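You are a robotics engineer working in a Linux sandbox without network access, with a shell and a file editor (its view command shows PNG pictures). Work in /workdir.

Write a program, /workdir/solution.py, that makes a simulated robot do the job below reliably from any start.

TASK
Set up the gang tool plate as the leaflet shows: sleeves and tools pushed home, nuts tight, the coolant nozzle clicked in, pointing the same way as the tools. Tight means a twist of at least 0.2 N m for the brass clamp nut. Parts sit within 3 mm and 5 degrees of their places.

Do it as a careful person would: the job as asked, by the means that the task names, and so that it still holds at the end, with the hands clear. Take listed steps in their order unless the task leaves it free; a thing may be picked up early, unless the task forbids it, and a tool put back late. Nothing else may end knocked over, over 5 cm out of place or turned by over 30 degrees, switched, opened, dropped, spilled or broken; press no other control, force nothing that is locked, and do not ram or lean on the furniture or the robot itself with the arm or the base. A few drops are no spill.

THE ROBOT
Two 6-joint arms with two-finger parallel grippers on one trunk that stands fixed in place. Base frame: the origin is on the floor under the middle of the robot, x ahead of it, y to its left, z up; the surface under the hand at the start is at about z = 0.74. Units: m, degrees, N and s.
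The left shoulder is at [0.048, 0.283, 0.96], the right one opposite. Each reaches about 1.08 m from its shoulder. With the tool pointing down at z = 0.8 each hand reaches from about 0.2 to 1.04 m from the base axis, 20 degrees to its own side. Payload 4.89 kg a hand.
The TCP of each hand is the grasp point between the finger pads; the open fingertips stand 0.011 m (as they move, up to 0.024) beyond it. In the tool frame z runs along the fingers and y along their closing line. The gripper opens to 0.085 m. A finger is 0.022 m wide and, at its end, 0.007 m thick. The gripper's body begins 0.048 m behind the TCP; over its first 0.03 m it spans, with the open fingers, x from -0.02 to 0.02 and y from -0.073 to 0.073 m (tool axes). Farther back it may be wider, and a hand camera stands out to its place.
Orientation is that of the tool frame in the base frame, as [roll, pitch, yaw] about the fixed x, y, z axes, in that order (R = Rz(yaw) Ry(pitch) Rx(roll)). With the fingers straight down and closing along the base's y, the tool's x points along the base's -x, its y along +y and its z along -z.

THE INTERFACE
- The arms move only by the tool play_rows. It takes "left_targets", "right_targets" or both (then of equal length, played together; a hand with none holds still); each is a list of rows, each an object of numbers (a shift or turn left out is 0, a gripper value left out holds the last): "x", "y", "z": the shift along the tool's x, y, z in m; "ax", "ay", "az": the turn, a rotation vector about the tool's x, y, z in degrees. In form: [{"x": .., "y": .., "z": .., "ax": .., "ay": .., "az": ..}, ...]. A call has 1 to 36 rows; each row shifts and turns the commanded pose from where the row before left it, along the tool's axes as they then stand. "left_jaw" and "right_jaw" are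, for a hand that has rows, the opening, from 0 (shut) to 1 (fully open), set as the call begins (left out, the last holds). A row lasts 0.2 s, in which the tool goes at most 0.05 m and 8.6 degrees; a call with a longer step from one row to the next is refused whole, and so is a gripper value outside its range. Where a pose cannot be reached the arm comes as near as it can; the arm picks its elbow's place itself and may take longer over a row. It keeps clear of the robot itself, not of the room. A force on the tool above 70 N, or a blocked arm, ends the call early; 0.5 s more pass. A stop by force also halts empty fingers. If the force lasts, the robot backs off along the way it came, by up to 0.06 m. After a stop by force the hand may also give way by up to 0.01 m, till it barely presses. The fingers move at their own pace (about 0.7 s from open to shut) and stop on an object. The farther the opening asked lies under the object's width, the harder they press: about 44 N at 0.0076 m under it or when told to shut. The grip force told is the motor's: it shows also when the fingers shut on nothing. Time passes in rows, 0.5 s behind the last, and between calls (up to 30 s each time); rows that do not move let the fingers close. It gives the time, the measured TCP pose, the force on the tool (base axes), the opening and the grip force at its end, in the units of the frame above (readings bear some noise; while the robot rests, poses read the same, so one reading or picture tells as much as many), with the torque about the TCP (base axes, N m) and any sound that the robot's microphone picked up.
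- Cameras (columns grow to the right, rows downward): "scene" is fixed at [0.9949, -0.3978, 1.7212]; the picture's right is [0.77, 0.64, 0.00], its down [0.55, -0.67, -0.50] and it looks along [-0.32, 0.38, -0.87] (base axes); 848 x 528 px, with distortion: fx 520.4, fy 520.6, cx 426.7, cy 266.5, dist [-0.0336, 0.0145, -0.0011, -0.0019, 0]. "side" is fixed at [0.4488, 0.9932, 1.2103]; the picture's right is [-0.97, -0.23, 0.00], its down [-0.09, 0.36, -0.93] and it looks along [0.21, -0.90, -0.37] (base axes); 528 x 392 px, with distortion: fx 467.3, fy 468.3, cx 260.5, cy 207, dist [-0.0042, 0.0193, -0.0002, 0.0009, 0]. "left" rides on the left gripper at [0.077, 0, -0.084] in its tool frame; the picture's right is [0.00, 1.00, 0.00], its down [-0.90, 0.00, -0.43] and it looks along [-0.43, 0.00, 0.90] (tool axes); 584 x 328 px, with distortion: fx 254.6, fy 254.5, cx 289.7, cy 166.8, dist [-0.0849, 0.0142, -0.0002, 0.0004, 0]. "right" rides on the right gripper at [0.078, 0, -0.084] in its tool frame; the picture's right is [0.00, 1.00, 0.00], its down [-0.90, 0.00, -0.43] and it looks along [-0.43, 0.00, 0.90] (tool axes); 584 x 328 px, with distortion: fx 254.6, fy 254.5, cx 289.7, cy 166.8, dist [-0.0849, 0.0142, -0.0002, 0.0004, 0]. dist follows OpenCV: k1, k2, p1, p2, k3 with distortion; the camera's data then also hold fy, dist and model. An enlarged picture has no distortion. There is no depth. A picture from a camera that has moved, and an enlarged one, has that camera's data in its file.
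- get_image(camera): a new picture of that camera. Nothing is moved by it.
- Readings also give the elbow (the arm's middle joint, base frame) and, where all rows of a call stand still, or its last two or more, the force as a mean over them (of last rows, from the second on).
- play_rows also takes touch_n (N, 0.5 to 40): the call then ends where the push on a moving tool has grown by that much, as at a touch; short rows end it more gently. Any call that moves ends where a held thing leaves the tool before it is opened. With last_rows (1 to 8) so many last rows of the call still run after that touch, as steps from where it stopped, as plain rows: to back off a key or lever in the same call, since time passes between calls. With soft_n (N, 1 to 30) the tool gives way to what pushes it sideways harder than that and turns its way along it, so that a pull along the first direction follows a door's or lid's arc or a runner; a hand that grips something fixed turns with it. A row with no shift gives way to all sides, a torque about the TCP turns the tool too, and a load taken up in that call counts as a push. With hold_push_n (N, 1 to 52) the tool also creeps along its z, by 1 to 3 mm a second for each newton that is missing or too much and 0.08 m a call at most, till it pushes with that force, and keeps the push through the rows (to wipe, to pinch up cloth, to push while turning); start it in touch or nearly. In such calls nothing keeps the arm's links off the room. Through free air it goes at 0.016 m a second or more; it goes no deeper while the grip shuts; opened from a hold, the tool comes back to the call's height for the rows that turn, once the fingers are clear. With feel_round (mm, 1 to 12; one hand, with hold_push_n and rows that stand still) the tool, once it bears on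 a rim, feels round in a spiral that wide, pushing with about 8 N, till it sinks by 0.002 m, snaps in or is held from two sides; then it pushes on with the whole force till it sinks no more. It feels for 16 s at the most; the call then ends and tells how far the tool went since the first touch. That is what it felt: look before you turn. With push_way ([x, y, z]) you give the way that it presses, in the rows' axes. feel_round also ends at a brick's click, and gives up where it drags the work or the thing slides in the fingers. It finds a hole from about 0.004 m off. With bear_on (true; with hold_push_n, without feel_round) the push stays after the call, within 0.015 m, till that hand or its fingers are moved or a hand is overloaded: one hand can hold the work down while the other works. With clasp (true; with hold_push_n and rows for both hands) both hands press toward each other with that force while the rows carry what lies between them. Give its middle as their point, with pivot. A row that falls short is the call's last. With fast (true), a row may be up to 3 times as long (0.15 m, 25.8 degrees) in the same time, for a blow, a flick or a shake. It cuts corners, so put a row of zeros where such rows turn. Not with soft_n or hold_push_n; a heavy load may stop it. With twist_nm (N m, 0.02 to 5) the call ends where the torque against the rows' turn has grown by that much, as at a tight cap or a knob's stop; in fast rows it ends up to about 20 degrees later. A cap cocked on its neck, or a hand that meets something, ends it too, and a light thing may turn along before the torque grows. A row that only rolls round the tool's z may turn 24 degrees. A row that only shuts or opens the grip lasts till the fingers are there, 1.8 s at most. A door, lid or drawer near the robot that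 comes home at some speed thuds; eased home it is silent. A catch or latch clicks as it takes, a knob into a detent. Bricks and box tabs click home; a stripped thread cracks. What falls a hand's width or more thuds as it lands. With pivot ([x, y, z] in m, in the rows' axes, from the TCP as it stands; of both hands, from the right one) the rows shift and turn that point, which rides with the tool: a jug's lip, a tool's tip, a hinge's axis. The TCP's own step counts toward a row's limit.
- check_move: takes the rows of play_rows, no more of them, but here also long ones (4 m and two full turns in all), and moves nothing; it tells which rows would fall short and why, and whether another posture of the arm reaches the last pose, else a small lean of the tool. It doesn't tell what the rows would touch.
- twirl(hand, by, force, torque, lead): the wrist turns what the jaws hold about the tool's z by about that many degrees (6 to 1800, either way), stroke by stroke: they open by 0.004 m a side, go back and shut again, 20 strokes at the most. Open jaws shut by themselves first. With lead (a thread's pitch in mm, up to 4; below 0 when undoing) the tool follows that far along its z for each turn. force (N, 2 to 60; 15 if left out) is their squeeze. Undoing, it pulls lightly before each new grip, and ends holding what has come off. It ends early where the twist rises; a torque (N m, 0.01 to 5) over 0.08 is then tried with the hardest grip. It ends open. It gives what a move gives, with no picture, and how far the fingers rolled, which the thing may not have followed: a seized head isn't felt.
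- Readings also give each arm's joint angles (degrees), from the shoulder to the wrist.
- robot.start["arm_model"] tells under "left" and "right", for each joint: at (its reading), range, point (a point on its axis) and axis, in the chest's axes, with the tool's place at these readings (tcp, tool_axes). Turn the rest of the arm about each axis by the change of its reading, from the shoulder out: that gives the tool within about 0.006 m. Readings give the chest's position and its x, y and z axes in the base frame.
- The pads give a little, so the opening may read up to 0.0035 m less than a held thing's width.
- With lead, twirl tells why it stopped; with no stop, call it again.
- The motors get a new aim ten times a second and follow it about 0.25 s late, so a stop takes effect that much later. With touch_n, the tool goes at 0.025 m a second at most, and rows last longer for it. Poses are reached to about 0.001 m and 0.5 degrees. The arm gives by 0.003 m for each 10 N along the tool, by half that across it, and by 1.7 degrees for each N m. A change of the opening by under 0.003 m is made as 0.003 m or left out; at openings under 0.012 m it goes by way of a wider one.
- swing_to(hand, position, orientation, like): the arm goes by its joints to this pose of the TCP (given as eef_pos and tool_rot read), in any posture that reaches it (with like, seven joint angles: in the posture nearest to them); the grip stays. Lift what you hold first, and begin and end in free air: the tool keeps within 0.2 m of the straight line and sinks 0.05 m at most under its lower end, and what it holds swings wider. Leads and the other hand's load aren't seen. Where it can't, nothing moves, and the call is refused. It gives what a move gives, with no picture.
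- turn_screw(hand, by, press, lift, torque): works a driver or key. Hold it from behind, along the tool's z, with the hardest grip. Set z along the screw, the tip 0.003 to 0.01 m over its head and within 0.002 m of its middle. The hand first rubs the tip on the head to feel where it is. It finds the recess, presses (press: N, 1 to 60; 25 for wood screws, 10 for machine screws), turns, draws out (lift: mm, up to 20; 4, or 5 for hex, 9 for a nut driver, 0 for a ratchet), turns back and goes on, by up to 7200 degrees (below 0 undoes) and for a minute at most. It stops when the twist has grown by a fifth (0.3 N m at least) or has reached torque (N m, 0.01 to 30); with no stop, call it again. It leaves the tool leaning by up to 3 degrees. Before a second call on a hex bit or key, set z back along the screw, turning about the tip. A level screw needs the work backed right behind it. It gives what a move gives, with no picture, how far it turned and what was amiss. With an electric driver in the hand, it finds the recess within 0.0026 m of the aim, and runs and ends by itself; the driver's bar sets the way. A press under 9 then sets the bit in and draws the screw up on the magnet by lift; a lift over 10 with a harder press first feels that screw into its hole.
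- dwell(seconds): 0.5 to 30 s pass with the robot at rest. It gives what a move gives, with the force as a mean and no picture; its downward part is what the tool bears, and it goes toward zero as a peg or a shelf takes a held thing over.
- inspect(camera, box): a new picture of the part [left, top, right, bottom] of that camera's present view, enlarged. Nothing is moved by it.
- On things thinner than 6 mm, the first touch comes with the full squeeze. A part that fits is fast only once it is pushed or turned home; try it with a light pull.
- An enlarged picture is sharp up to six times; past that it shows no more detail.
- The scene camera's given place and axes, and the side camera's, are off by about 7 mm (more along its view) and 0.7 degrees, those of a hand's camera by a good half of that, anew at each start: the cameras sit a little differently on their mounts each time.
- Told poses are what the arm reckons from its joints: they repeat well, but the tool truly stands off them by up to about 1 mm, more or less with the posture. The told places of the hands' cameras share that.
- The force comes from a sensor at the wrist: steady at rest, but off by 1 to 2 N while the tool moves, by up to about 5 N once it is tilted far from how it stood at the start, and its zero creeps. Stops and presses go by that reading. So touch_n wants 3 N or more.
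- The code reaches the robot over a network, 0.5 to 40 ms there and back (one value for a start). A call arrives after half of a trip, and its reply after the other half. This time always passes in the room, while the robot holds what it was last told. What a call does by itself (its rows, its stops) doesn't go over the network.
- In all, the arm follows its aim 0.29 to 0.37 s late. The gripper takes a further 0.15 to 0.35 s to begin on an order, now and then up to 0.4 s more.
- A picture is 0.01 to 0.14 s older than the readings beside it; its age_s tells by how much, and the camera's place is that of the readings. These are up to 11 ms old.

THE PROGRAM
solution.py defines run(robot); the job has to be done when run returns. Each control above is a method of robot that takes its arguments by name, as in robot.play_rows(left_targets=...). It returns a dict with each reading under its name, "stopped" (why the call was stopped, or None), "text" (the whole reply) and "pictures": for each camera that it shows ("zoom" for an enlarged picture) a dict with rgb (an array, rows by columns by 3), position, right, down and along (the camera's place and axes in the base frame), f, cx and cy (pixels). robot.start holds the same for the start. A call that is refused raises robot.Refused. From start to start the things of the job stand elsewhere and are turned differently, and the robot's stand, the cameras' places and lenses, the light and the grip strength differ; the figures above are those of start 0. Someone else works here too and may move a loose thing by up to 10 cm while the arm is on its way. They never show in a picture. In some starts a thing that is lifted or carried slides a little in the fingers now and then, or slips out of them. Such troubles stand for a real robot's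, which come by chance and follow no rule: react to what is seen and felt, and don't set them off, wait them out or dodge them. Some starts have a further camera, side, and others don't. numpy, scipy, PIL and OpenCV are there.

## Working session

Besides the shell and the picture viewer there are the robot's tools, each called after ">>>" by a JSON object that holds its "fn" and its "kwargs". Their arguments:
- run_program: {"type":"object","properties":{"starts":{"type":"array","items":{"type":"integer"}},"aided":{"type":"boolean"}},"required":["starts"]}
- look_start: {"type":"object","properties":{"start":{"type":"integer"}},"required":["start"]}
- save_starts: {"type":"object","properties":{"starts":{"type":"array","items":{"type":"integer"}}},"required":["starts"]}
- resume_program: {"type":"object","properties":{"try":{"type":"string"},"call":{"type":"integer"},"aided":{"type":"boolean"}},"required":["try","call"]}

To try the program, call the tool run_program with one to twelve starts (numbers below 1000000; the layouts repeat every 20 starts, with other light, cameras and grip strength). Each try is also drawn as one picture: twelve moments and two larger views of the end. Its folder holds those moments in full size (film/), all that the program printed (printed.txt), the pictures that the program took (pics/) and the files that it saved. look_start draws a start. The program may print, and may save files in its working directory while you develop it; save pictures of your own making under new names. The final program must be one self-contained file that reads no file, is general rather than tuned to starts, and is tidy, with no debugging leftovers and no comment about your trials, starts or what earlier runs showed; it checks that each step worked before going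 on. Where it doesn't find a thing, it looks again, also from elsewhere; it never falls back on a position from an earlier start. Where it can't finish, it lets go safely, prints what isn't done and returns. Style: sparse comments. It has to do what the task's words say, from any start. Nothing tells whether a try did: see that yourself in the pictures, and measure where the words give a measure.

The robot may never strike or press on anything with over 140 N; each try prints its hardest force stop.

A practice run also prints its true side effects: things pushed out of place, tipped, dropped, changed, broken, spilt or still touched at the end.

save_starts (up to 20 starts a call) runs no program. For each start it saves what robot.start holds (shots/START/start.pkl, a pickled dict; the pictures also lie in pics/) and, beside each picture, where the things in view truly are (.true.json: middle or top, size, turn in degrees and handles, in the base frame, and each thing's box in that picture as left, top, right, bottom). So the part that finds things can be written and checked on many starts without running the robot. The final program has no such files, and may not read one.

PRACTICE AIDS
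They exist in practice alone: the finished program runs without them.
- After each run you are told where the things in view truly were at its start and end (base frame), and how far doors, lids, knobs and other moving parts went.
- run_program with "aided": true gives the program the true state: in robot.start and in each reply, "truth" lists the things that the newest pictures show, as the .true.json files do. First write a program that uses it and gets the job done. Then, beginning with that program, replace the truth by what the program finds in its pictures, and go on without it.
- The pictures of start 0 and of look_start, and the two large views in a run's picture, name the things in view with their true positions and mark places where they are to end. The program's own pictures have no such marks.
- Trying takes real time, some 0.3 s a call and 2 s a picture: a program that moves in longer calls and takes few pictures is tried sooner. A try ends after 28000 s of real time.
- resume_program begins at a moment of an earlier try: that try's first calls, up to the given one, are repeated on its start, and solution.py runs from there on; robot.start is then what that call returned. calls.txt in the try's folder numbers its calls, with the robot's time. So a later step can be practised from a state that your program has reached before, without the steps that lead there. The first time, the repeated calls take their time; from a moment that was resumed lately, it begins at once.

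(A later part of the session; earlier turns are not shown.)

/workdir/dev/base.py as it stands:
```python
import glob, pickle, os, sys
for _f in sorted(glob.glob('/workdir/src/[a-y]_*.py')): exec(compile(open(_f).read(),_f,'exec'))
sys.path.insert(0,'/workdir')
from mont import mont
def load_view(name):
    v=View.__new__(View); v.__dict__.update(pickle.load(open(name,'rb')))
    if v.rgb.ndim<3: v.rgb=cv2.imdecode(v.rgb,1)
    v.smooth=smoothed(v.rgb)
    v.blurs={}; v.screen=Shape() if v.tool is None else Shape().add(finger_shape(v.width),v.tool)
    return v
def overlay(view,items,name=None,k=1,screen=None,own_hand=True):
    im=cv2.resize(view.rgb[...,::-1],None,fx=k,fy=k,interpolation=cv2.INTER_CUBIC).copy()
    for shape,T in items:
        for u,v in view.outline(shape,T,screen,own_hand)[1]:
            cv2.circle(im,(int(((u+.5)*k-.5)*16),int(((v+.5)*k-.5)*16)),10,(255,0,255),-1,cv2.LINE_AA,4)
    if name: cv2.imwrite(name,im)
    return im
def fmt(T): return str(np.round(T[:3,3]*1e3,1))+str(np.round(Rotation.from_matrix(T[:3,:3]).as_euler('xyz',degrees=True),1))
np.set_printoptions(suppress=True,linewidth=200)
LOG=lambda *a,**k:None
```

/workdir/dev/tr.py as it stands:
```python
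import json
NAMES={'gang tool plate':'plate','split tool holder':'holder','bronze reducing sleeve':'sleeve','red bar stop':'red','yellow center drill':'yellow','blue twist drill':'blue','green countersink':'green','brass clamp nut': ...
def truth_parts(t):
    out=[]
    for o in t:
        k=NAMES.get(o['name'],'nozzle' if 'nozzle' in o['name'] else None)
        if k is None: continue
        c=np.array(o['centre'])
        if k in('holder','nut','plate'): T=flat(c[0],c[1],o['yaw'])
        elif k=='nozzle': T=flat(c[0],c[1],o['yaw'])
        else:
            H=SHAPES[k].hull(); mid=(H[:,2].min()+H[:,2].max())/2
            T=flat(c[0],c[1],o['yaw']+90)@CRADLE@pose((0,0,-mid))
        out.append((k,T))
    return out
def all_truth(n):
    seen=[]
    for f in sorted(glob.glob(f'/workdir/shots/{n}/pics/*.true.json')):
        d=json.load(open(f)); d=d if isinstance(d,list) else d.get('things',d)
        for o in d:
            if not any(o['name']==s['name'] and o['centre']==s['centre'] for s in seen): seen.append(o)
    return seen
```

```bash
cd /workdir && cat src/f_plan.py
```

```text
# ---------------------------------------------------------------- planning

STEPS = ([(kind, i) for kind in ("holder", "sleeve") for i in range(4)] + list(zip(LEAFLET_ORDER, range(4)))
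         + [("nut", i) for i in range(4)] + [("nozzle", 0)])
CLEAR = 0.082           # carried this far over the table, a thing passes over all parts
STANDOFF = 0.075        # the hand looks at a part from this far back
DEEPER = 0.0058         # a cradle's posts keep the fingers this far from a full grip

# Where a part is gripped (mm): the place along its z, its width there, how far the fingertips reach past.
GRIPS = {"holder": (20, 40, 11.6), "nut": (10.5, 24.8, 5.5), "sleeve": (-13, 24, 7), "nozzle": (17, 20, 7),
         **{colour: (-13, 20, 7) for colour in TOOLS}}
HOSE = (25, 0, 77)      # the nozzle is taken here where its body can't be got at
# How a part goes in: the way along its z, over what length (mm), and its point that enters first (mm).
ENTRIES = {"holder": (-1, 54.5, (*STUD_HOLE, 0)), "nut": (-1, 14.5, (0, 0, 0)), "sleeve": (1, 34, (0, 0, 34)),
           "nozzle": (-1, 9, (0, 0, -9)), **{colour: (1, 30, (0, 0, 30)) for colour in TOOLS}}
WORK_ZONE = [(-175, 240, -60, 70), (-150, 110, -150, 0)]

Hold = collections.namedtuple("Hold", "G width cost")               # G: the part's pose in the tool's frame
Pick = collections.namedtuple("Pick", "cost arm part hold T opening")


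def cheapest(options):
    return min(options, key=lambda option: option[0], default=None)


def by_cost(options):
    return sorted(options, key=lambda option: option[0])


def backed(T, distance):
    return shifted(T, -distance * T[:3, 2])


def lifted(T, hand):
    return shifted(T, Z * max(0.0, TABLE + CLEAR - apply(T, hand.ends)[:, 2].min()))


def run_up(kind, goal):
    """The shift from a seat to where the part is just clear of it."""
    sign, length, _ = ENTRIES[kind]
    return -sign * (length + 4) * MM * goal[:3, 2]


def strain(arm, T):
    """A cost that grows near the limits of the arm."""
    _, roll, spare, _ = posture(arm.side, T)
    return abs(roll) / 600 + max(0, abs(roll) - 150) / 25 + max(0, 1 - spare / 0.03)


def stances(arm, kind, T, G, tilts=(0,)):
    """The reachable poses of the tool, with their costs, for a part at T that may turn about its own axis."""
    if kind in ("holder", "nozzle", "plate"):
        spins = [0]
    else:
        spins = range(0, 360, 15) if abs(T[2, 2]) > 0.7 else [a + tilt for a in (0, 180) for tilt in tilts]
    poses = [T @ pose(R=turn(Z, a)) @ inv(G) for a in spins]
    return by_cost((strain(arm, P) + 3 * abs(P[2, 1]), P) for P in poses
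                   if P[2, 2] < -0.5 and abs(P[2, 1]) < 0.2 + max(tilts) / 60 and arm.reaches(P))


def holds(part):
    """The grips on a resting part: the closing line level, the fingers leaning about it."""
    along, width, depth = np.array(GRIPS[part.kind]) * MM
    R, leans, found = part.T[:3, :3], (0, 7, 15, 30, 45), []
    if part.kind == "holder":
        yaws = heading(R[:, abs(R[2]).argmin()]) + np.arange(0, 360, 90)
    elif abs(R[2, 2]) > 0.7:
        yaws, leans = [heading(R[:, 0])], (0, 20, 45)
    else:
        yaws = heading(R[:, 2]) + np.array([180, 0])
    if part.cradled:
        depth, leans = depth - DEEPER, (0, 5, 10)
    if part.kind == "nozzle":
        leans += (52, 58)
    grips = [(along * Z, width, yaw, 0.6 * (level(yaw) @ R[:, 2] > 0.5)) for yaw in yaws]
    if part.kind == "nozzle":
        grips += [(np.array(HOSE) * MM, 0.013, heading(R[:, 0]) + a, 2) for a in (0, 180)]
    for (at, across, yaw, cost), lean in itertools.product(grips, {s * a for a in leans for s in (1, -1)}):
        tool = down(yaw, lean)
        if part.kind == "holder" and abs(tool[:, 1] @ R[:, 0]) > 0.7:
            across, cost = 0.046, cost + 1
        T, hand = pose(apply(part.T, at) - tool[:, 2] * (fingertip(across) - depth), tool), empty_hand(across)
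        T[2, 3] += max(0.0, part.floor + 0.0015 - apply(T, hand.ends)[:, 2].min())
        if apply(T, hand.body)[:, 2].min() > part.floor + 0.01:
            found.append(Hold(inv(T) @ part.T, across, cost + abs(lean) / (10 if part.cradled else 40)))
    return sorted(found, key=lambda hold: hold.cost)


def plate_holds():
    found = []
    for x, tips, yaw, lean in itertools.product((-4, -25), (2, 11), (0, 180), (0, -12, 12)):
        tool = down(yaw, lean)
        T = pose(np.array([x, 0, tips + abs(lean) / 7]) * MM - tool[:, 2] * fingertip(0.07), tool)
        found.append(Hold(inv(T), 0.07, abs(x + 4) / 15 + tips / 10 + abs(lean) / 20))
    return found


def grasp(arm, part, hold, cloud):
    """The best way for an arm to come to this hold on a resting part; None if there is no room."""
    extras = (0.004,) if part.cradled else (0.015, 0.006)
    for extra in extras:
        hand = empty_hand(round(hold.width + extra, 3))
        for cost, T in stances(arm, part.kind, part.T, hold.G):
            if all(hand.room(arm, backed(T, d), cloud) > 0.0003 for d in (0, STANDOFF, 0.015, 0.04)):
                return Pick(hold.cost + cost + 0.5 * (extra < extras[0]), arm, part, hold, T, hold.width + extra)
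    return None


def seating(arm, hold, kind, goal, cloud, off_plate):
    """The cost and the tool's pose of the best way to seat a held part; None if there is none."""
    options = stances(arm, kind, goal, hold.G, (0, -10, 10, -20, 20))
    if kind == "nut":
        options = [(cost, T) for cost, T in options if T[2, 2] < -0.99 and abs(posture(arm.side, T)[1]) < 45][:3]
    for cost, T in options:
        loaded, released = Hand(hold.width, SHAPES[kind], hold.G), empty_hand(round(hold.width + 0.008, 3))
        before = shifted(T, run_up(kind, goal))
        checks = [(released, backed(T, d), cloud) for d in (STANDOFF, 0, 0.03)]
        checks += [(loaded, lifted(before, loaded), cloud), (loaded, before, cloud), (loaded, T, off_plate)]
        if kind == "nut":
            checks += [(empty_hand(0.038), T @ pose(R=turn(Z, a)), cloud) for a in (-120, -60, 60, 120)]
        if all(hand.room(arm, at, points) > 0 for hand, at, points in checks):
            return cost, T
    return None


def resting(kind, rest, at, yaw):
    middle = apply(rest, SHAPES[kind].hull().mean(0))
    return Part(kind, flat(at[0], at[1], yaw) @ shifted(rest, -middle * (1, 1, 0)))


class Planner:
    def __init__(self, bench, arms):
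        self.bench, self.arms = bench, arms

    def picks(self, part, movable=True):
        cloud = self.bench.cloud(part, movable, near=part.middle)
        cloud = np.vstack([cloud, padded(apply(part.T, CLOUDS[part.kind]), 0.0)])
        return by_cost(filter(None, (grasp(arm, part, hold, cloud) for hold in holds(part) for arm in self.arms)))

    def seating(self, arm, hold, step, part=None, movable=True):
        goal = self.bench.seat(*step)
        if not stances(arm, step[0], goal, hold.G, (0, -20, 20)):
            return None
        return seating(arm, hold, step[0], goal, *(self.bench.cloud(part, movable, plate, goal[:3, 3])
                                                   for plate in (True, False)))

    def direct(self, step, part, movable=True):
        """The picks from which a part can go straight to its seat, each with its whole cost."""
        found = [(pick, self.seating(pick.arm, pick.hold, step, part, movable)) for pick in self.picks(part, movable)]
        return by_cost(pick._replace(cost=pick.cost + seated[0]) for pick, seated in found if seated)

    def in_the_way(self, arm, hand, poses, but=None):
        return [part for part in self.bench.loose if part is not but and not part.cradled and any(
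            hand.room(arm, T, padded(apply(part.T, CLOUDS[part.kind]), 0.004), -1) < 0 for T in poses)]

    def blockers(self, step, part):
        """The loose parts that alone keep a part from its seat."""
        pick = cheapest(self.direct(step, part, movable=False))
        if pick is None:
            return []
        seated = self.seating(pick.arm, pick.hold, step, part, False)[1]
        before = shifted(seated, run_up(step[0], self.bench.seat(*step)))
        poses = [backed(T, d) for T in (pick.T, seated, before) for d in (0, 0.03)]
        return self.in_the_way(pick.arm, Hand(pick.opening, part.shape, pick.hold.G), poses, part)

    def spots(self, part, keep_out=()):
        """Places on the table where a part may be laid aside, the best first; keep_out are poses of the plate."""
        bench, chosen = self.bench, []
        clearance = cv2.distanceTransform(bench.free.astype(np.uint8), cv2.DIST_L2, 5)[::5, ::5] * CELL
        P, clearance = CELLS[::5, ::5][clearance > 0.05], clearance[clearance > 0.05]
        for other in bench.loose:
            if other is not part:
                distances = np.linalg.norm(P[:, None, :2] - apply(other.T, other.shape.hull())[:, :2], axis=-1)
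                clearance = np.minimum(clearance, distances.min(1))
        cost = (np.linalg.norm(P - part.middle, axis=1) + 10 * np.maximum(0, 0.075 - clearance)
                + 2 * np.maximum(0, abs(P[:, 0] - 0.64) - 0.14) + 2 * np.maximum(0, abs(P[:, 1]) - 0.5))
        zone = [(x0 - 40, x1 + 40, y0 - 40, y1 + 40) for x0, x1, y0, y1 in WORK_ZONE]
        for at in P[np.argsort(cost)]:
            if all(np.linalg.norm(at - p) > 0.07 for p in chosen) and not any(
                    within(T, [at], zone) for T in [bench.plate, *keep_out]):
                chosen.append(at)
                yield at

    def layings(self, part, grips, keep_out=()):
        """For spot after spot, the ways to lay a part down there with one of the (cost, arm, hold) grips."""
        for at in itertools.islice(self.spots(part, keep_out), 30):
            cloud, found = self.bench.cloud(part, near=at, on_board=False), []
            for rest in RESTS[part.kind]:
                for yaw in [0] if part.kind != "holder" and abs(rest[2, 2]) > 0.7 else range(0, 360, 30):
                    laid = resting(part.kind, rest, at, yaw)
                    laying, grip = first_grasp(laid, grips, cloud)
                    if laying and part.shape.distance(apply(inv(laid.T), cloud[:, :3])).min(initial=1) > 0.012:
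                        twist = angle(laid.T[:2, :3].ravel(), part.T[:2, :3].ravel())
                        found.append((laying.cost + twist / 300 + 3 * (rest is not RESTS[part.kind][0]), grip, laying))
            yield by_cost(found), cloud

    def laying(self, arm):
        """The handiest way to lay down what a hand holds; None if there is none."""
        layings = self.layings(Part(arm.kind, arm.held), [(0, arm, arm.hold)])
        return next((options[0][2] for options, _ in layings if options), None)

    def detour(self, part, step=None, keep_out=()):
        """A pick and a laying that take a part elsewhere: where the step can follow, if one is given."""
        picks, usual = self.picks(part), RESTS[part.kind][0]
        follow = [] if step is None else self.seatable(step, part, self.arms)
        tumble = None
        for options, cloud in self.layings(part, [(pick.cost, pick.arm, pick.hold, pick) for pick in picks], keep_out):
            good = []
            for cost, grip, laying in options:
                upset = angle(laying.part.T[2, :3], usual[2, :3])
                after = first_grasp(laying.part, follow, cloud)[0] if upset < 20 else None
                if step is None or after:
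                    good.append((cost + (after.cost if after else 0), grip[3], laying))
                elif tumble is None and upset < angle(part.T[2, :3], usual[2, :3]) - 30:
                    tumble = grip[3], laying
            if good:
                return cheapest(good)[1:]
            if tumble and tumble[1].part.T[2, :3] @ usual[2, :3] < 0.9:
                break
        if tumble is None:
            raise Trouble(f"the {part.kind} can't be moved to a better place")
        return tumble

    def seatable(self, step, part, arms):
        """The grips on a part in its usual rest with which it can be seated."""
        sample = resting(step[0], RESTS[step[0]][0], (0, 0), 0)
        found = [(self.seating(arm, hold, step, part, False), arm, hold) for hold in holds(sample) for arm in arms]
        return by_cost((seated[0] + hold.cost, arm, hold) for seated, arm, hold in found if seated)

    def way(self, arm, goal, hand, part=None):
        """Stations of a path to the goal that passes over everything."""
        cloud = self.bench.cloud(part, on_board=False)
        cloud = cloud[cloud[:, 2] > TABLE + 0.05]
        first, last = lifted(arm.aim, hand), lifted(goal, hand)
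        for rise, pull in itertools.product((0, 0.03, 0.07, 0.14, 0.24), (0, 0.06, 0.15)):
            vias = [shifted(T, Z * min(rise, max(0, 1.14 - T[2, 3])) - pull * X) for T in (first, last)]
            stations = [first] + vias * (rise + pull > 0) + [last]
            poses = [T for A, B in zip(stations, stations[1:]) for T in arm.route(A, B, 0.02)]
            if all(hand.room(arm, T, cloud, CLEAR - 0.006) > 0.002 for T in poses[:-1]):
                return stations + [goal]
        raise Trouble(f"no clear way for the {arm.name} hand")

    def viewpoint(self, step):
        """An arm, and a pose from which its camera shows how deep the parts at this step's station sit."""
        at, hand = self.bench.seat(*step)[:3, 3] * (1, 1, 0) + (TABLE + 0.035) * Z, empty_hand(OPEN)
        cloud, front, options = self.bench.cloud(near=at), heading(-self.bench.plate[:3, 1]), []
        for arm, yaw, lean in itertools.product(self.arms, range(-60, 61, 20), (0, -15, 15)):
            T = pose(at, down(front + yaw, lean)) @ pose((-0.02, 0, -0.115))
            if hand.room(arm, T, cloud, CLEAR) > 0.004:
                options.append((strain(arm, T) + (abs(yaw) + abs(lean)) / 60 + apart(arm.aim, T), arm, T))
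        if not options:
            raise Trouble("there is no room to look at the plate")
        return cheapest(options)[1:]

    def workable(self, plate, steps, limit, loose_arms):
        """Whether these steps can be done with the plate there, at costs under the limit."""
        cloud = self.bench.cloud(movable=False, plate=False, near=plate[:3, 3], radius=0.36)
        for kind, station in steps:
            cradled = kind in BORED
            sample = Part(kind, flat(0, 0, 0) @ (CRADLE if cradled else RESTS[kind][0]), cradled=cradled)
            arms = self.arms[1:] if cradled else self.arms if kind == "nozzle" else loose_arms
            grips = [hold for hold in holds(sample) if hold.G[0, 2] < 0 or not cradled]
            spare = limit + (1.4 if kind == "nozzle" else 0)
            found = ((seating(arm, hold, kind, plate @ seat(kind, station), cloud, cloud), hold)
                     for hold in grips if hold.cost < spare for arm in arms)
            if not any(seated and seated[0] + hold.cost < spare for seated, hold in found):
                return False
        return True

    def plate_move(self, steps):
        """A pick of the plate, the poses that it passes to a better place, and the parts that are in the way."""
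        bench, plate = self.bench, Part("plate", self.bench.plate)
        own = bench.cloud(movable=False, near=plate.T[:3, 3])
        picks = by_cost(filter(None, (grasp(arm, plate, hold, own) for hold in plate_holds() for arm in self.arms)))
        cloud, hull = bench.cloud(movable=False, plate=False), PLATE.hull()[:8]
        cloud = cloud[cloud[:, 2] < TABLE + 0.3]
        clearance = cv2.distanceTransform(bench.free.astype(np.uint8), cv2.DIST_L2, 5) * CELL
        things = [apply(part.T, part.shape.hull()) for part in bench.loose if not part.cradled]
        goals = []
        for x, y, yaw in itertools.product(np.arange(0.56, 0.83, 0.025), np.arange(-0.15, 0.21, 0.025), range(-180, 180, 15)):
            T = flat(x, y, heading(plate.T[:3, 0]) + yaw)
            i, j = np.round((apply(T, hull)[:, :2] - CELLS[0, 0, :2]) / CELL).astype(int).T
            if clearance[i, j].min() > 0.03:
                crowd = sum(within(T, P, [(-170, 170, -50, 50)]) for P in things)
                goals.append((10 * apart(T, plate.T) + abs(yaw) / 60 + crowd, T))
        plans = []
        for cost, goal in by_cost(goals):
            if plans and cost > cheapest(plans)[0] or len(plans) > 8:
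                break
            if picks and self.workable(goal, steps, 0.7, self.arms[:1]):
                plans += itertools.islice(self.carries(picks, goal, cloud), 1)
        if not plans:
            raise Trouble("the plate can't be moved to a better place")
        return cheapest(plans)[1:]

    def carries(self, picks, goal, cloud):
        """Low paths of the gripped plate to the goal, which only loose parts are in the way of."""
        start, shape = self.bench.plate, self.bench.assembly()
        for pick in picks[:8]:
            arm, G = pick.arm, pick.hold.G
            hand, found = Hand(pick.opening, shape, G), []
            slid = pose(goal[:3, 3], start[:3, :3])
            for vias in ([], [slid], *([shifted(start, 0.04 * level(a))] for a in range(0, 360, 90))):
                stations = [T @ inv(G) for T in (start, *vias, goal)]
                poses = [T for A, B in zip(stations, stations[1:]) for T in arm.route(A, B, 0.012, 4)]
                least = min(0.008, hand.room(arm, pick.T, cloud, -1) - 0.001)
                if all(hand.room(arm, T, cloud, -1) > least for T in poses + [backed(poses[-1], STANDOFF)]):
                    blockers = self.in_the_way(arm, Hand(pick.opening + 0.01, shape, G), [pick.T] + poses)
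                    sweep = sum(angle(A[:3, 1], B[:3, 1]) for A, B in zip(poses, poses[1:]))
                    found.append((10 * apart(start, goal) + sweep / 60 + len(blockers) + 0.2 * len(vias) + pick.cost,
                                  pick, [T @ G for T in poses], blockers))
            if found:
                yield cheapest(found)


def first_grasp(part, grips, cloud):
    """The first of the (cost, arm, hold) grips that can be taken on a part, with that cost added."""
    for grip in grips:
        found = grasp(grip[1], part, grip[2], cloud)
        if found:
            return found._replace(cost=found.cost + grip[0]), grip
    return None, None
```

```bash
cd /workdir && cat dev/mock.py; cat dev/L.sh; grep -n "c3[0-4][0-9] " v/mock14/log.txt | cut -c1-220 | tail -45
```

```text
"""usage: mock.py layout [seed] [p_drop] [p_move]"""
exec(open('/workdir/dev/base.py').read()); exec(open('/workdir/dev/tr.py').read())
exec(open('/workdir/dev/hook.py').read().replace("open('log.txt','w')","None"))
COL=dict(holder=(32,33,36),nut=(200,165,40),sleeve=(170,95,35),plate=(190,192,200),red=(175,30,30),yellow=(215,180,25),blue=(35,75,180),green=(25,130,60))
def paint(kind):
    S=SHAPES[kind].solids; steel=(165,165,170)
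    if kind in TOOLS: cols=[COL[kind]]+[steel]*(len(S)-1)
    elif kind=='nozzle': cols=[COL['nut'],COL['nut'],COL['blue'],(210,105,30)]+[COL['blue']]*3
    else: cols=[COL[kind]]+[COL[kind] if kind!='plate' else (130,130,135)]*(len(S)-1)
    out=list(zip(S,cols)); H=Shape()
    if kind=='holder': H.rod((14,-9,-.05),(14,-9,40.05),7).rod((-7,-20.05,22),(-7,20.05,22),16.2).rod((14,11,-.05),(14,11,5),7)
    if kind=='nut': H.rod((0,0,-.05),(0,0,16.05),6.4)
    if kind=='sleeve': H.rod((0,0,-12.05),(0,0,0),10)
    if kind=='plate': H.rod((135,12,10),(135,12,16.05),8.4)
    return out+[(s,(8,8,8)) for s in H.solids]
PAINT={k:paint(k) for k in SHAPES}
def render(C,f,cx,cy,items):
    W,H=584,328; u,v=np.meshgrid(np.arange(W),np.arange(H)); D=np.stack([(u-cx)/f,(v-cy)/f,np.ones_like(u,float)],-1)@C[:3,:3].T
    eye=C[:3,3]; depth=np.full((H,W),9.); im=np.full((H,W,3),70.); L=unit([.35,-.2,.9]); cube=np.array(list(itertools.product((-1,1),repeat=3)))
    for (F,h,rnd),col in items:
        Q=(apply(F,cube*h)-eye)@C[:3,:3]
        if Q[:,2].max()<0.01: continue
        if Q[:,2].min()<0.01: a,b=np.zeros(2,int),np.array([W,H])
        else: q=Q[:,:2]/Q[:,2:]*f+(cx,cy); a=np.clip(q.min(0)-1,0,(W,H)).astype(int); b=np.clip(q.max(0)+2,0,(W,H)).astype(int)
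        if (b<=a).any(): continue
        sl=np.s_[a[1]:b[1],a[0]:b[0]]; d=D[sl]@F[:3,:3]+1e-12; o=(eye-F[:3,3])@F[:3,:3]
        t1,t2=(-h-o)/d,(h-o)/d; lo=np.minimum(t1,t2); near=lo.max(-1); far=np.maximum(t1,t2).min(-1)
        n=-np.sign(d)*(lo==near[...,None])
        if rnd:
            A=(d[...,:2]**2).sum(-1); B=d[...,:2]@o[:2]; r=np.sqrt(np.maximum(B*B-A*(o[:2]@o[:2]-h[0]**2),0)); t=(-B-r)/A
            side=t>near; near=np.maximum(near,t); far=np.minimum(far,(-B+r)/A); n=np.where(side[...,None],(o+d*near[...,None])*(1,1,0)/h[0],n)
        hit=(near<far)&(near>0)&(near<depth[sl]); depth[sl][hit]=near[hit]
        im[sl][hit]=np.outer(0.68+0.36*(n[hit]@F[:3,:3].T@L),col)
    return np.clip(cv2.GaussianBlur(im,(0,0),0.7)+np.random.randn(H,W,3)*1.5,0,255).astype(np.uint8)
class Mock:
    class Refused(Exception): pass
    def __init__(s,st,seed,pd,pm):
        s.rng=np.random.default_rng(seed); s.pd,s.pm=pd,pm; s.t=0; s.parts=[]; s.warn=collections.Counter()
        TP=truth_parts(all_truth(st)); s.plate=[T for k,T in TP if k=='plate'][0]; s.on={}
        for k,T in TP:
            if k not in('plate','nozzle'): s.parts.append(Part(k,T,TABLE,k=='sleeve' or k in TOOLS))
        sl=[p.T for p in s.parts if p.kind=='sleeve']; s.rack=flat(*np.mean([T[:2,3] for T in sl],0),heading(sl[0][:3,2]))
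        ex=max(0.86,max(apply(T,SHAPES[k].hull())[:,0].max() for k,T in TP if k=='plate')+0.03,*[p.T[0,3]+.04 for p in s.parts if abs(p.T[1,3]-s.plate[1,3])<0.24])
        s.easel=flat(ex,s.plate[1,3],0); R=Shape().box((-66,0,5),(222,230,10))
        for i,sg in itertools.product(range(4),(1,-1)):
            for x,y in((-6,13.5),(26,10),(-117,11.5),(-86,7)): R.box((x,(i-1.5)*56+sg*y,19.5),(6,3,19))
        s.rackshape=R; W=Shape().box((0,0,-20),(800,1700,40)); s.fixed=[(x,(108,128,114)) for x in Shape().add(W,flat(ex+.19-.4 if ex<0.98 else ex+.19-.4,-0.1,0)).add(W,flat(0.74,-0.1,0)).solids]
        s.fixed+=[(x,(185,140,80)) for x in Shape().add(R,s.rack).add(Shape().box((205,0,300),(20,2000,800)),s.easel).solids]
        s.fixed+=[(x,(195,193,188)) for x in Shape().add(EASEL,s.easel).solids]
        for k,n in(('holder',4),('nut',4),('nozzle',1)):
            while sum(p.kind==k for p in s.parts)<n: s.parts.append(s.somewhere(k,np.array([0.7,0.3,0]),0.22,RESTS[k][0]))
        s.T={'left':pose((0.65,0.23,1.065),down(180)),'right':pose((0.635,-0.3,1.067),down(180))}; s.w={'left':OPEN,'right':OPEN}; s.held={'left':None,'right':None}
        s.start=s.reply(); s.start['pictures']={h:s.picture(h) for h in s.T}
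    def obstacles(s,skip=None):
        S=Shape().add(s.rackshape,s.rack,False).add(EASEL,s.easel,False)
        if skip!='plate': S.add(PLATE,s.plate,False)
        for p in s.parts: S.add(p.shape,p.T,False)
        for (k,_),T in s.on.items():
            if skip!='plate': S.add(SHAPES[k],s.plate@T,False)
        return S
    def somewhere(s,k,at,r,rest):
        for i in range(999):
            p=resting(k,rest,at+s.rng.uniform(-1,1,3)*r*(1+i/50),s.rng.uniform(0,360))
            if s.obstacles().distance(apply(p.T,CLOUDS[k])).min()>0.008 and 0.42<p.T[0,3]<s.easel[0,3]-.03: return p
    def reply(s,stopped=None,text=''):
        r=dict(t=s.t,stopped=stopped,text='chest axes'+' '*70+text+(stopped or ''),pictures={})
        for h,T in s.T.items(): r.update({h+'_eef_pos':T[:3,3].round(4).tolist(),h+'_tool_rot':Rotation.from_matrix(T[:3,:3]).as_euler('xyz',degrees=True).round(1).tolist(),h+'_grip_width':s.w[h],h+'_force':[0,0,0]})
        return r
    def picture(s,h,box=None):
        C=s.T[h]@pose((0.077,0,-0.084),np.stack([Y,unit([-.9,0,-.43]),unit([-.43,0,.9])],1)); f,cx,cy=254.6,289.7,166.8
        if box is not None:
            k=584/(box[2]-box[0]); f,cx,cy=f*k,(cx-box[0])*k,(cy-box[1])*k
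        things=[(p.kind,p.T) for p in s.parts]+[('plate',s.plate)]+[(k,s.plate@T) for (k,_),T in s.on.items()]+[(x[0],s.T[a]@x[1]) for a,x in s.held.items() if x and x[0]!='plate']
        items=s.fixed+[((T@F,hh,r),c) for k,T in things for (F,hh,r),c in PAINT[k]]+[(x,(45,45,48)) for x in Shape().add(finger_shape(s.w[h]),s.T[h]).solids]
        return dict(rgb=render(C,f,cx,cy,items),f=f,cx=cx,cy=cy,position=C[:3,3],right=C[:3,0],down=C[:3,1],along=C[:3,2])
    def get_image(s,camera): return dict(s.reply(),pictures={camera:s.picture(camera)})
    def inspect(s,camera,box): return dict(s.reply(),pictures={'zoom':s.picture(camera,box)})
    def dwell(s,seconds): return s.reply()
    def station(s,k,T):
        for st in STEPS:
            if st[0]==k and st not in s.on:
                g=s.plate@seat(*st); e=inv(g)@T; sg,L,tip=ENTRIES[k]; q=apply(e,np.array(tip)*MM)-np.array(tip)*MM
                if np.hypot(q[0],q[1])<0.005 and -0.006<-sg*q[2]<L*MM and e[2,2]>0.99: return st,-sg*q[2],np.hypot(q[0],q[1])
    def jaw(s,h,w):
        T=s.T[h]
        if s.held[h] and w>s.w[h]:
            k,G=s.held[h]; s.held[h]=None
            if k=='plate': s.plate=flat(*s.plate[:2,3],heading(s.plate[:3,0]))
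            elif s.station(k,T@G):
                st,left,_=s.station(k,T@G); s.on[st]=seat(*st)@pose((0,0,-ENTRIES[k][0]*max(left,0)*(k!='holder')))
            else:
                P=T@G; rest=max(RESTS[k],key=lambda r:r[2,:3]@P[2,:3] if k in('holder','nozzle') else -abs(r[2,2]-P[2,2])); ax=2 if abs(rest[2,2])<.7 else 0
                if apply(P,CLOUDS[k])[:,2].min()>TABLE+.006: s.warn['released high '+k]+=1
                s.parts.append(Part(k,flat(*P[:2,3],heading(P[:3,ax])-heading(rest[:3,ax]))@pose((0,0,rest[2,3]),rest[:3,:3])))
        if not s.held[h] and w<s.w[h]:
            for x,k,P in [(p,p.kind,p.T) for p in s.parts]+[(st,st[0],s.plate@P) for st,P in reversed(s.on.items())]+[(None,'plate',s.plate)]:
                Q=apply(inv(T)@P,SHAPES[k].points(0.002)); Q=Q[(abs(Q[:,0])<.0105)&(Q[:,2]<fingertip(GRIPS.get(k,(0,70))[1]*MM))&(Q[:,2]>-.015)&(abs(Q[:,1])<s.w[h]/2+.002)]
                if len(Q) and np.ptp(Q[:,1])>w:
                    G=shifted(inv(T)@P,-Y*(Q[:,1].min()+Q[:,1].max())/2); s.held[h]=(k,G); s.w[h]=np.ptp(Q[:,1])-0.0005
                    if isinstance(x,Part): s.parts.remove(x)
                    elif x: del s.on[x]
                    return
        if not s.held[h]: s.w[h]=w
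    def play_rows(s,touch_n=None,feel_round=None,hold_push_n=None,push_way=None,**kw):
        h='left' if 'left_targets' in kw else 'right'; rows=kw[h+'_targets']; text=''
        if not 1<=len(rows)<=36: raise s.Refused('rows')
        for r in rows:
            if np.linalg.norm([r[k] for k in'xyz'])>.05 or np.linalg.norm([r[k] for k in('ax','ay','az')])>8.6: raise s.Refused('long row')
        if h+'_jaw' in kw: s.jaw(h,kw[h+'_jaw']*OPEN)
        if s.rng.random()<s.pm and len(rows)>6 and s.parts:
            if s.rng.random()<.15 and not s.held[h]:
                for _ in range(30):
                    P=shifted(s.plate,s.rng.uniform(-.07,.07,3)*(1,1,0))
                    if s.obstacles('plate').distance(apply(P,CLOUDS['plate'])).min()>.005: s.plate=P; print('MOVED plate',file=LOGF); break
            else:
                p=min(s.parts,key=lambda p:apart(p.T,s.T[h]))
                if not p.cradled: s.parts.remove(p); s.parts.append(s.somewhere(p.kind,p.middle,.07,RESTS[p.kind][0])); print('MOVED',p.kind,file=LOGF)
        for r in rows:
            s.t+=.2; old=s.T[h]; T=old@pose([r[k] for k in'xyz'],Rotation.from_rotvec([r[k] for k in('ax','ay','az')],degrees=True).as_matrix())
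            if posture(1 if h=='left' else -1,T) is None: s.warn['unreachable']+=1
            x=s.held[h]; low=apply(T,empty_hand(round(s.w[h],3)).ends)[:,2].min()
            if x and x[0]=='plate': s.plate=T@x[1]
            elif x:
                k,G=x; hit=s.station(k,T@G)
                if hit and hit[2]>.0016 and not feel_round: s.warn['rim '+k]+=1; return s.reply('force')
                if hit and hit[1]<(0.0058 if k=='nut' else 0) and (s.station(k,old@G) or (0,1))[1]>hit[1]:
                    s.T[h]=shifted(T,unit(old[:3,3]-T[:3,3])*((0.0058 if k=='nut' else 0)-hit[1])); return s.reply('force','heard: snap' if k=='nozzle' else '')
                if T[2,3]<old[2,3] and apply(T@G,CLOUDS[k])[:,2].min()<TABLE-.0005: return s.reply('force')
                if not hit and low>TABLE+.05 and s.rng.random()<s.pd:
                    s.held[h]=None; s.w[h]=0; s.parts.append(s.somewhere(k,(T@G)[:3,3],.03,RESTS[k][s.rng.integers(len(RESTS[k]))*(s.rng.random()<.6)])); print('DROPPED',k,fmt(s.parts[-1].T),file=LOGF); return s.reply('left the tool')
            elif T[2,3]<old[2,3] and low<0.7688 and any(p.cradled and apart(p.T,T)<.025 for p in s.parts): return s.reply('force')
            if low<1.0:
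                gap=s.obstacles('plate' if x and x[0]=='plate' else None).distance(apply(T,HP(round(s.w[h],3)))).min()
                if gap<-0.0012 or low<TABLE: s.warn['hit c%d'%DBG['calls']]+=1
            s.T[h]=T
        if feel_round and s.held[h]: s.T[h]=shifted(s.T[h],s.T[h][:3,:3]@push_way*0.001)
        return s.reply(None,text)
    def twirl(s,hand,by,**kw):
        s.jaw(hand,0); s.t+=50; x=s.held[hand]
        if not x: s.w[hand]=.03; return s.reply()
        hit=s.station('nut',s.T[hand]@x[1]); d=min(hit[1],by/360*MM); s.T[hand]=shifted(s.T[hand],-Z*d); s.jaw(hand,.037)
        return s.reply('the twist at the wrist rose to the torque asked for' if d<by/360*MM-1e-9 else None)
HP=functools.lru_cache(None)(lambda w:hand_shape(w).points(0.012))
if __name__=='__main__':
    a=sys.argv[1:]+['0','0','0']; d=f'/workdir/v/mock{a[0]}'; os.system(f'rm -rf {d}; mkdir -p {d}'); os.chdir(d); LOGF=open('log.txt','w')
    m=Mock(int(a[0]),int(a[1]),float(a[2]),float(a[3])); run(m); print('layout',a[0],'on',len(m.on),dict(m.warn))
L () 
{ 
    awk -v a=$2 -v b=$3 '{for(i=1;i<=2;i++) if($i~/^c[0-9]+$/){c=substr($i,2)+0}; if(c>=a&&c<=b)print}' runs/$1/log.txt | cut -c1-${4:-140}
}
125:080 c300 t230 held sleeve 0.758 [-0.2  0.  -0.1][-0.   0.1 -0. ]
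126:081 c300 t230 plate 0.824 [0.1 0.3 0. ][0. 0. 0.]
127:    c304 t239 poke ('sleeve', 3) [-0.019 -0.054 -0.   ] 10.5 False [0. 0. 0.]
128:    c305 t241 push ('sleeve', 3) 7 [-0.  0. -0.][ 0.1 -0.  -0. ] [0. 0. 0.] False
129:    c306 t242 push ('sleeve', 3) 10 [-0.  0. -0.][ 0.1 -0.  -0. ] [0. 0. 0.] False
130:082 c310 t243 plate 0.792 [-0.1 -0.1  0. ][0. 0. 0.]
131:083 c310 t243 measure ('sleeve', 3) 0.8 0.931 [-0.  0.  0.][-0.1  0.3 -0. ]
132:    c310 t243 pick ('red', 0) right 0.18
133:084 c312 t246 identify ['red'] [ 0.577 -0.367  0.77 ] red[ 584.2 -367.8  770. ][ 0.1 90.  -9.9]C 0.902
134:085 c316 t247 near red 0.894 [0.1 0.  0.1][-0.  -0.1 -0.1]
135:    c319 t249 reach_in -0.000255 force
136:    c320 t249 closed red 0.0195 [ 0.1  0.  -0.3][ 0. -0.  0.]
137:086 c323 t252 held red 0.877 [-3.2 -0.   3.2][-0.  -1.2 -0. ]
138:    c328 t256 closed red 0.0195 [-0.  0.  0.][-0. -0. -0.]
139:087 c331 t261 held red 0.739 [ 1.4 -0.   2.5][-0.   5.5  0.1]
140:088 c331 t261 plate 0.84 [-0.3 -0.1  0. ][ 0.  0. -0.]
141:    c335 t270 poke ('red', 0) [ 0.022 -0.012 -0.   ] 10.5 False [0. 0. 0.]
142:    c336 t272 push ('red', 0) 7 [-0.   0.1  4.1][-0.  0.  0.] [0. 0. 0.] False
143:    c337 t273 push ('red', 0) 10 [-0.   0.1  9.1][-0.  0.  0.] [0. 0. 0.] False
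144:    c338 t275 push ('red', 0) 12 [-0.   0.  14.7][-0.  0.  0.] [0. 0. 0.] False
145:    c339 t276 push ('red', 0) 14 [-0.   0.  20.9][-0.  0.  0.] [0. 0. 0.] False
146:    c340 t278 push ('red', 0) 17 [-0. -0. 28.][-0.  0.  0.] [0. 0. 0.] False
147:    c341 t279 push ('red', 0) 20 [-0.   0.1 36. ][-0.  0.  0.] [0. 0. 0.] False
148:089 c345 t281 plate 0.729 [0. 0. 0.][ 0.   0.  -0.1]
149:090 c345 t281 measure ('red', 0) 0.0937 0 [-0.   0.3  0.2][ 0.2 -0.  -0. ]
150:    c345 t281 trouble ('red', 0) the red isn't home
151:091 c349 t287 plate 0.857 [ 0. -0.  0.][0. 0. 0.]
152:092 c349 t287 measure ('red', 0) 0.0399 0 [-0.  -0.1  0.2][-0. -0. -0.]
```

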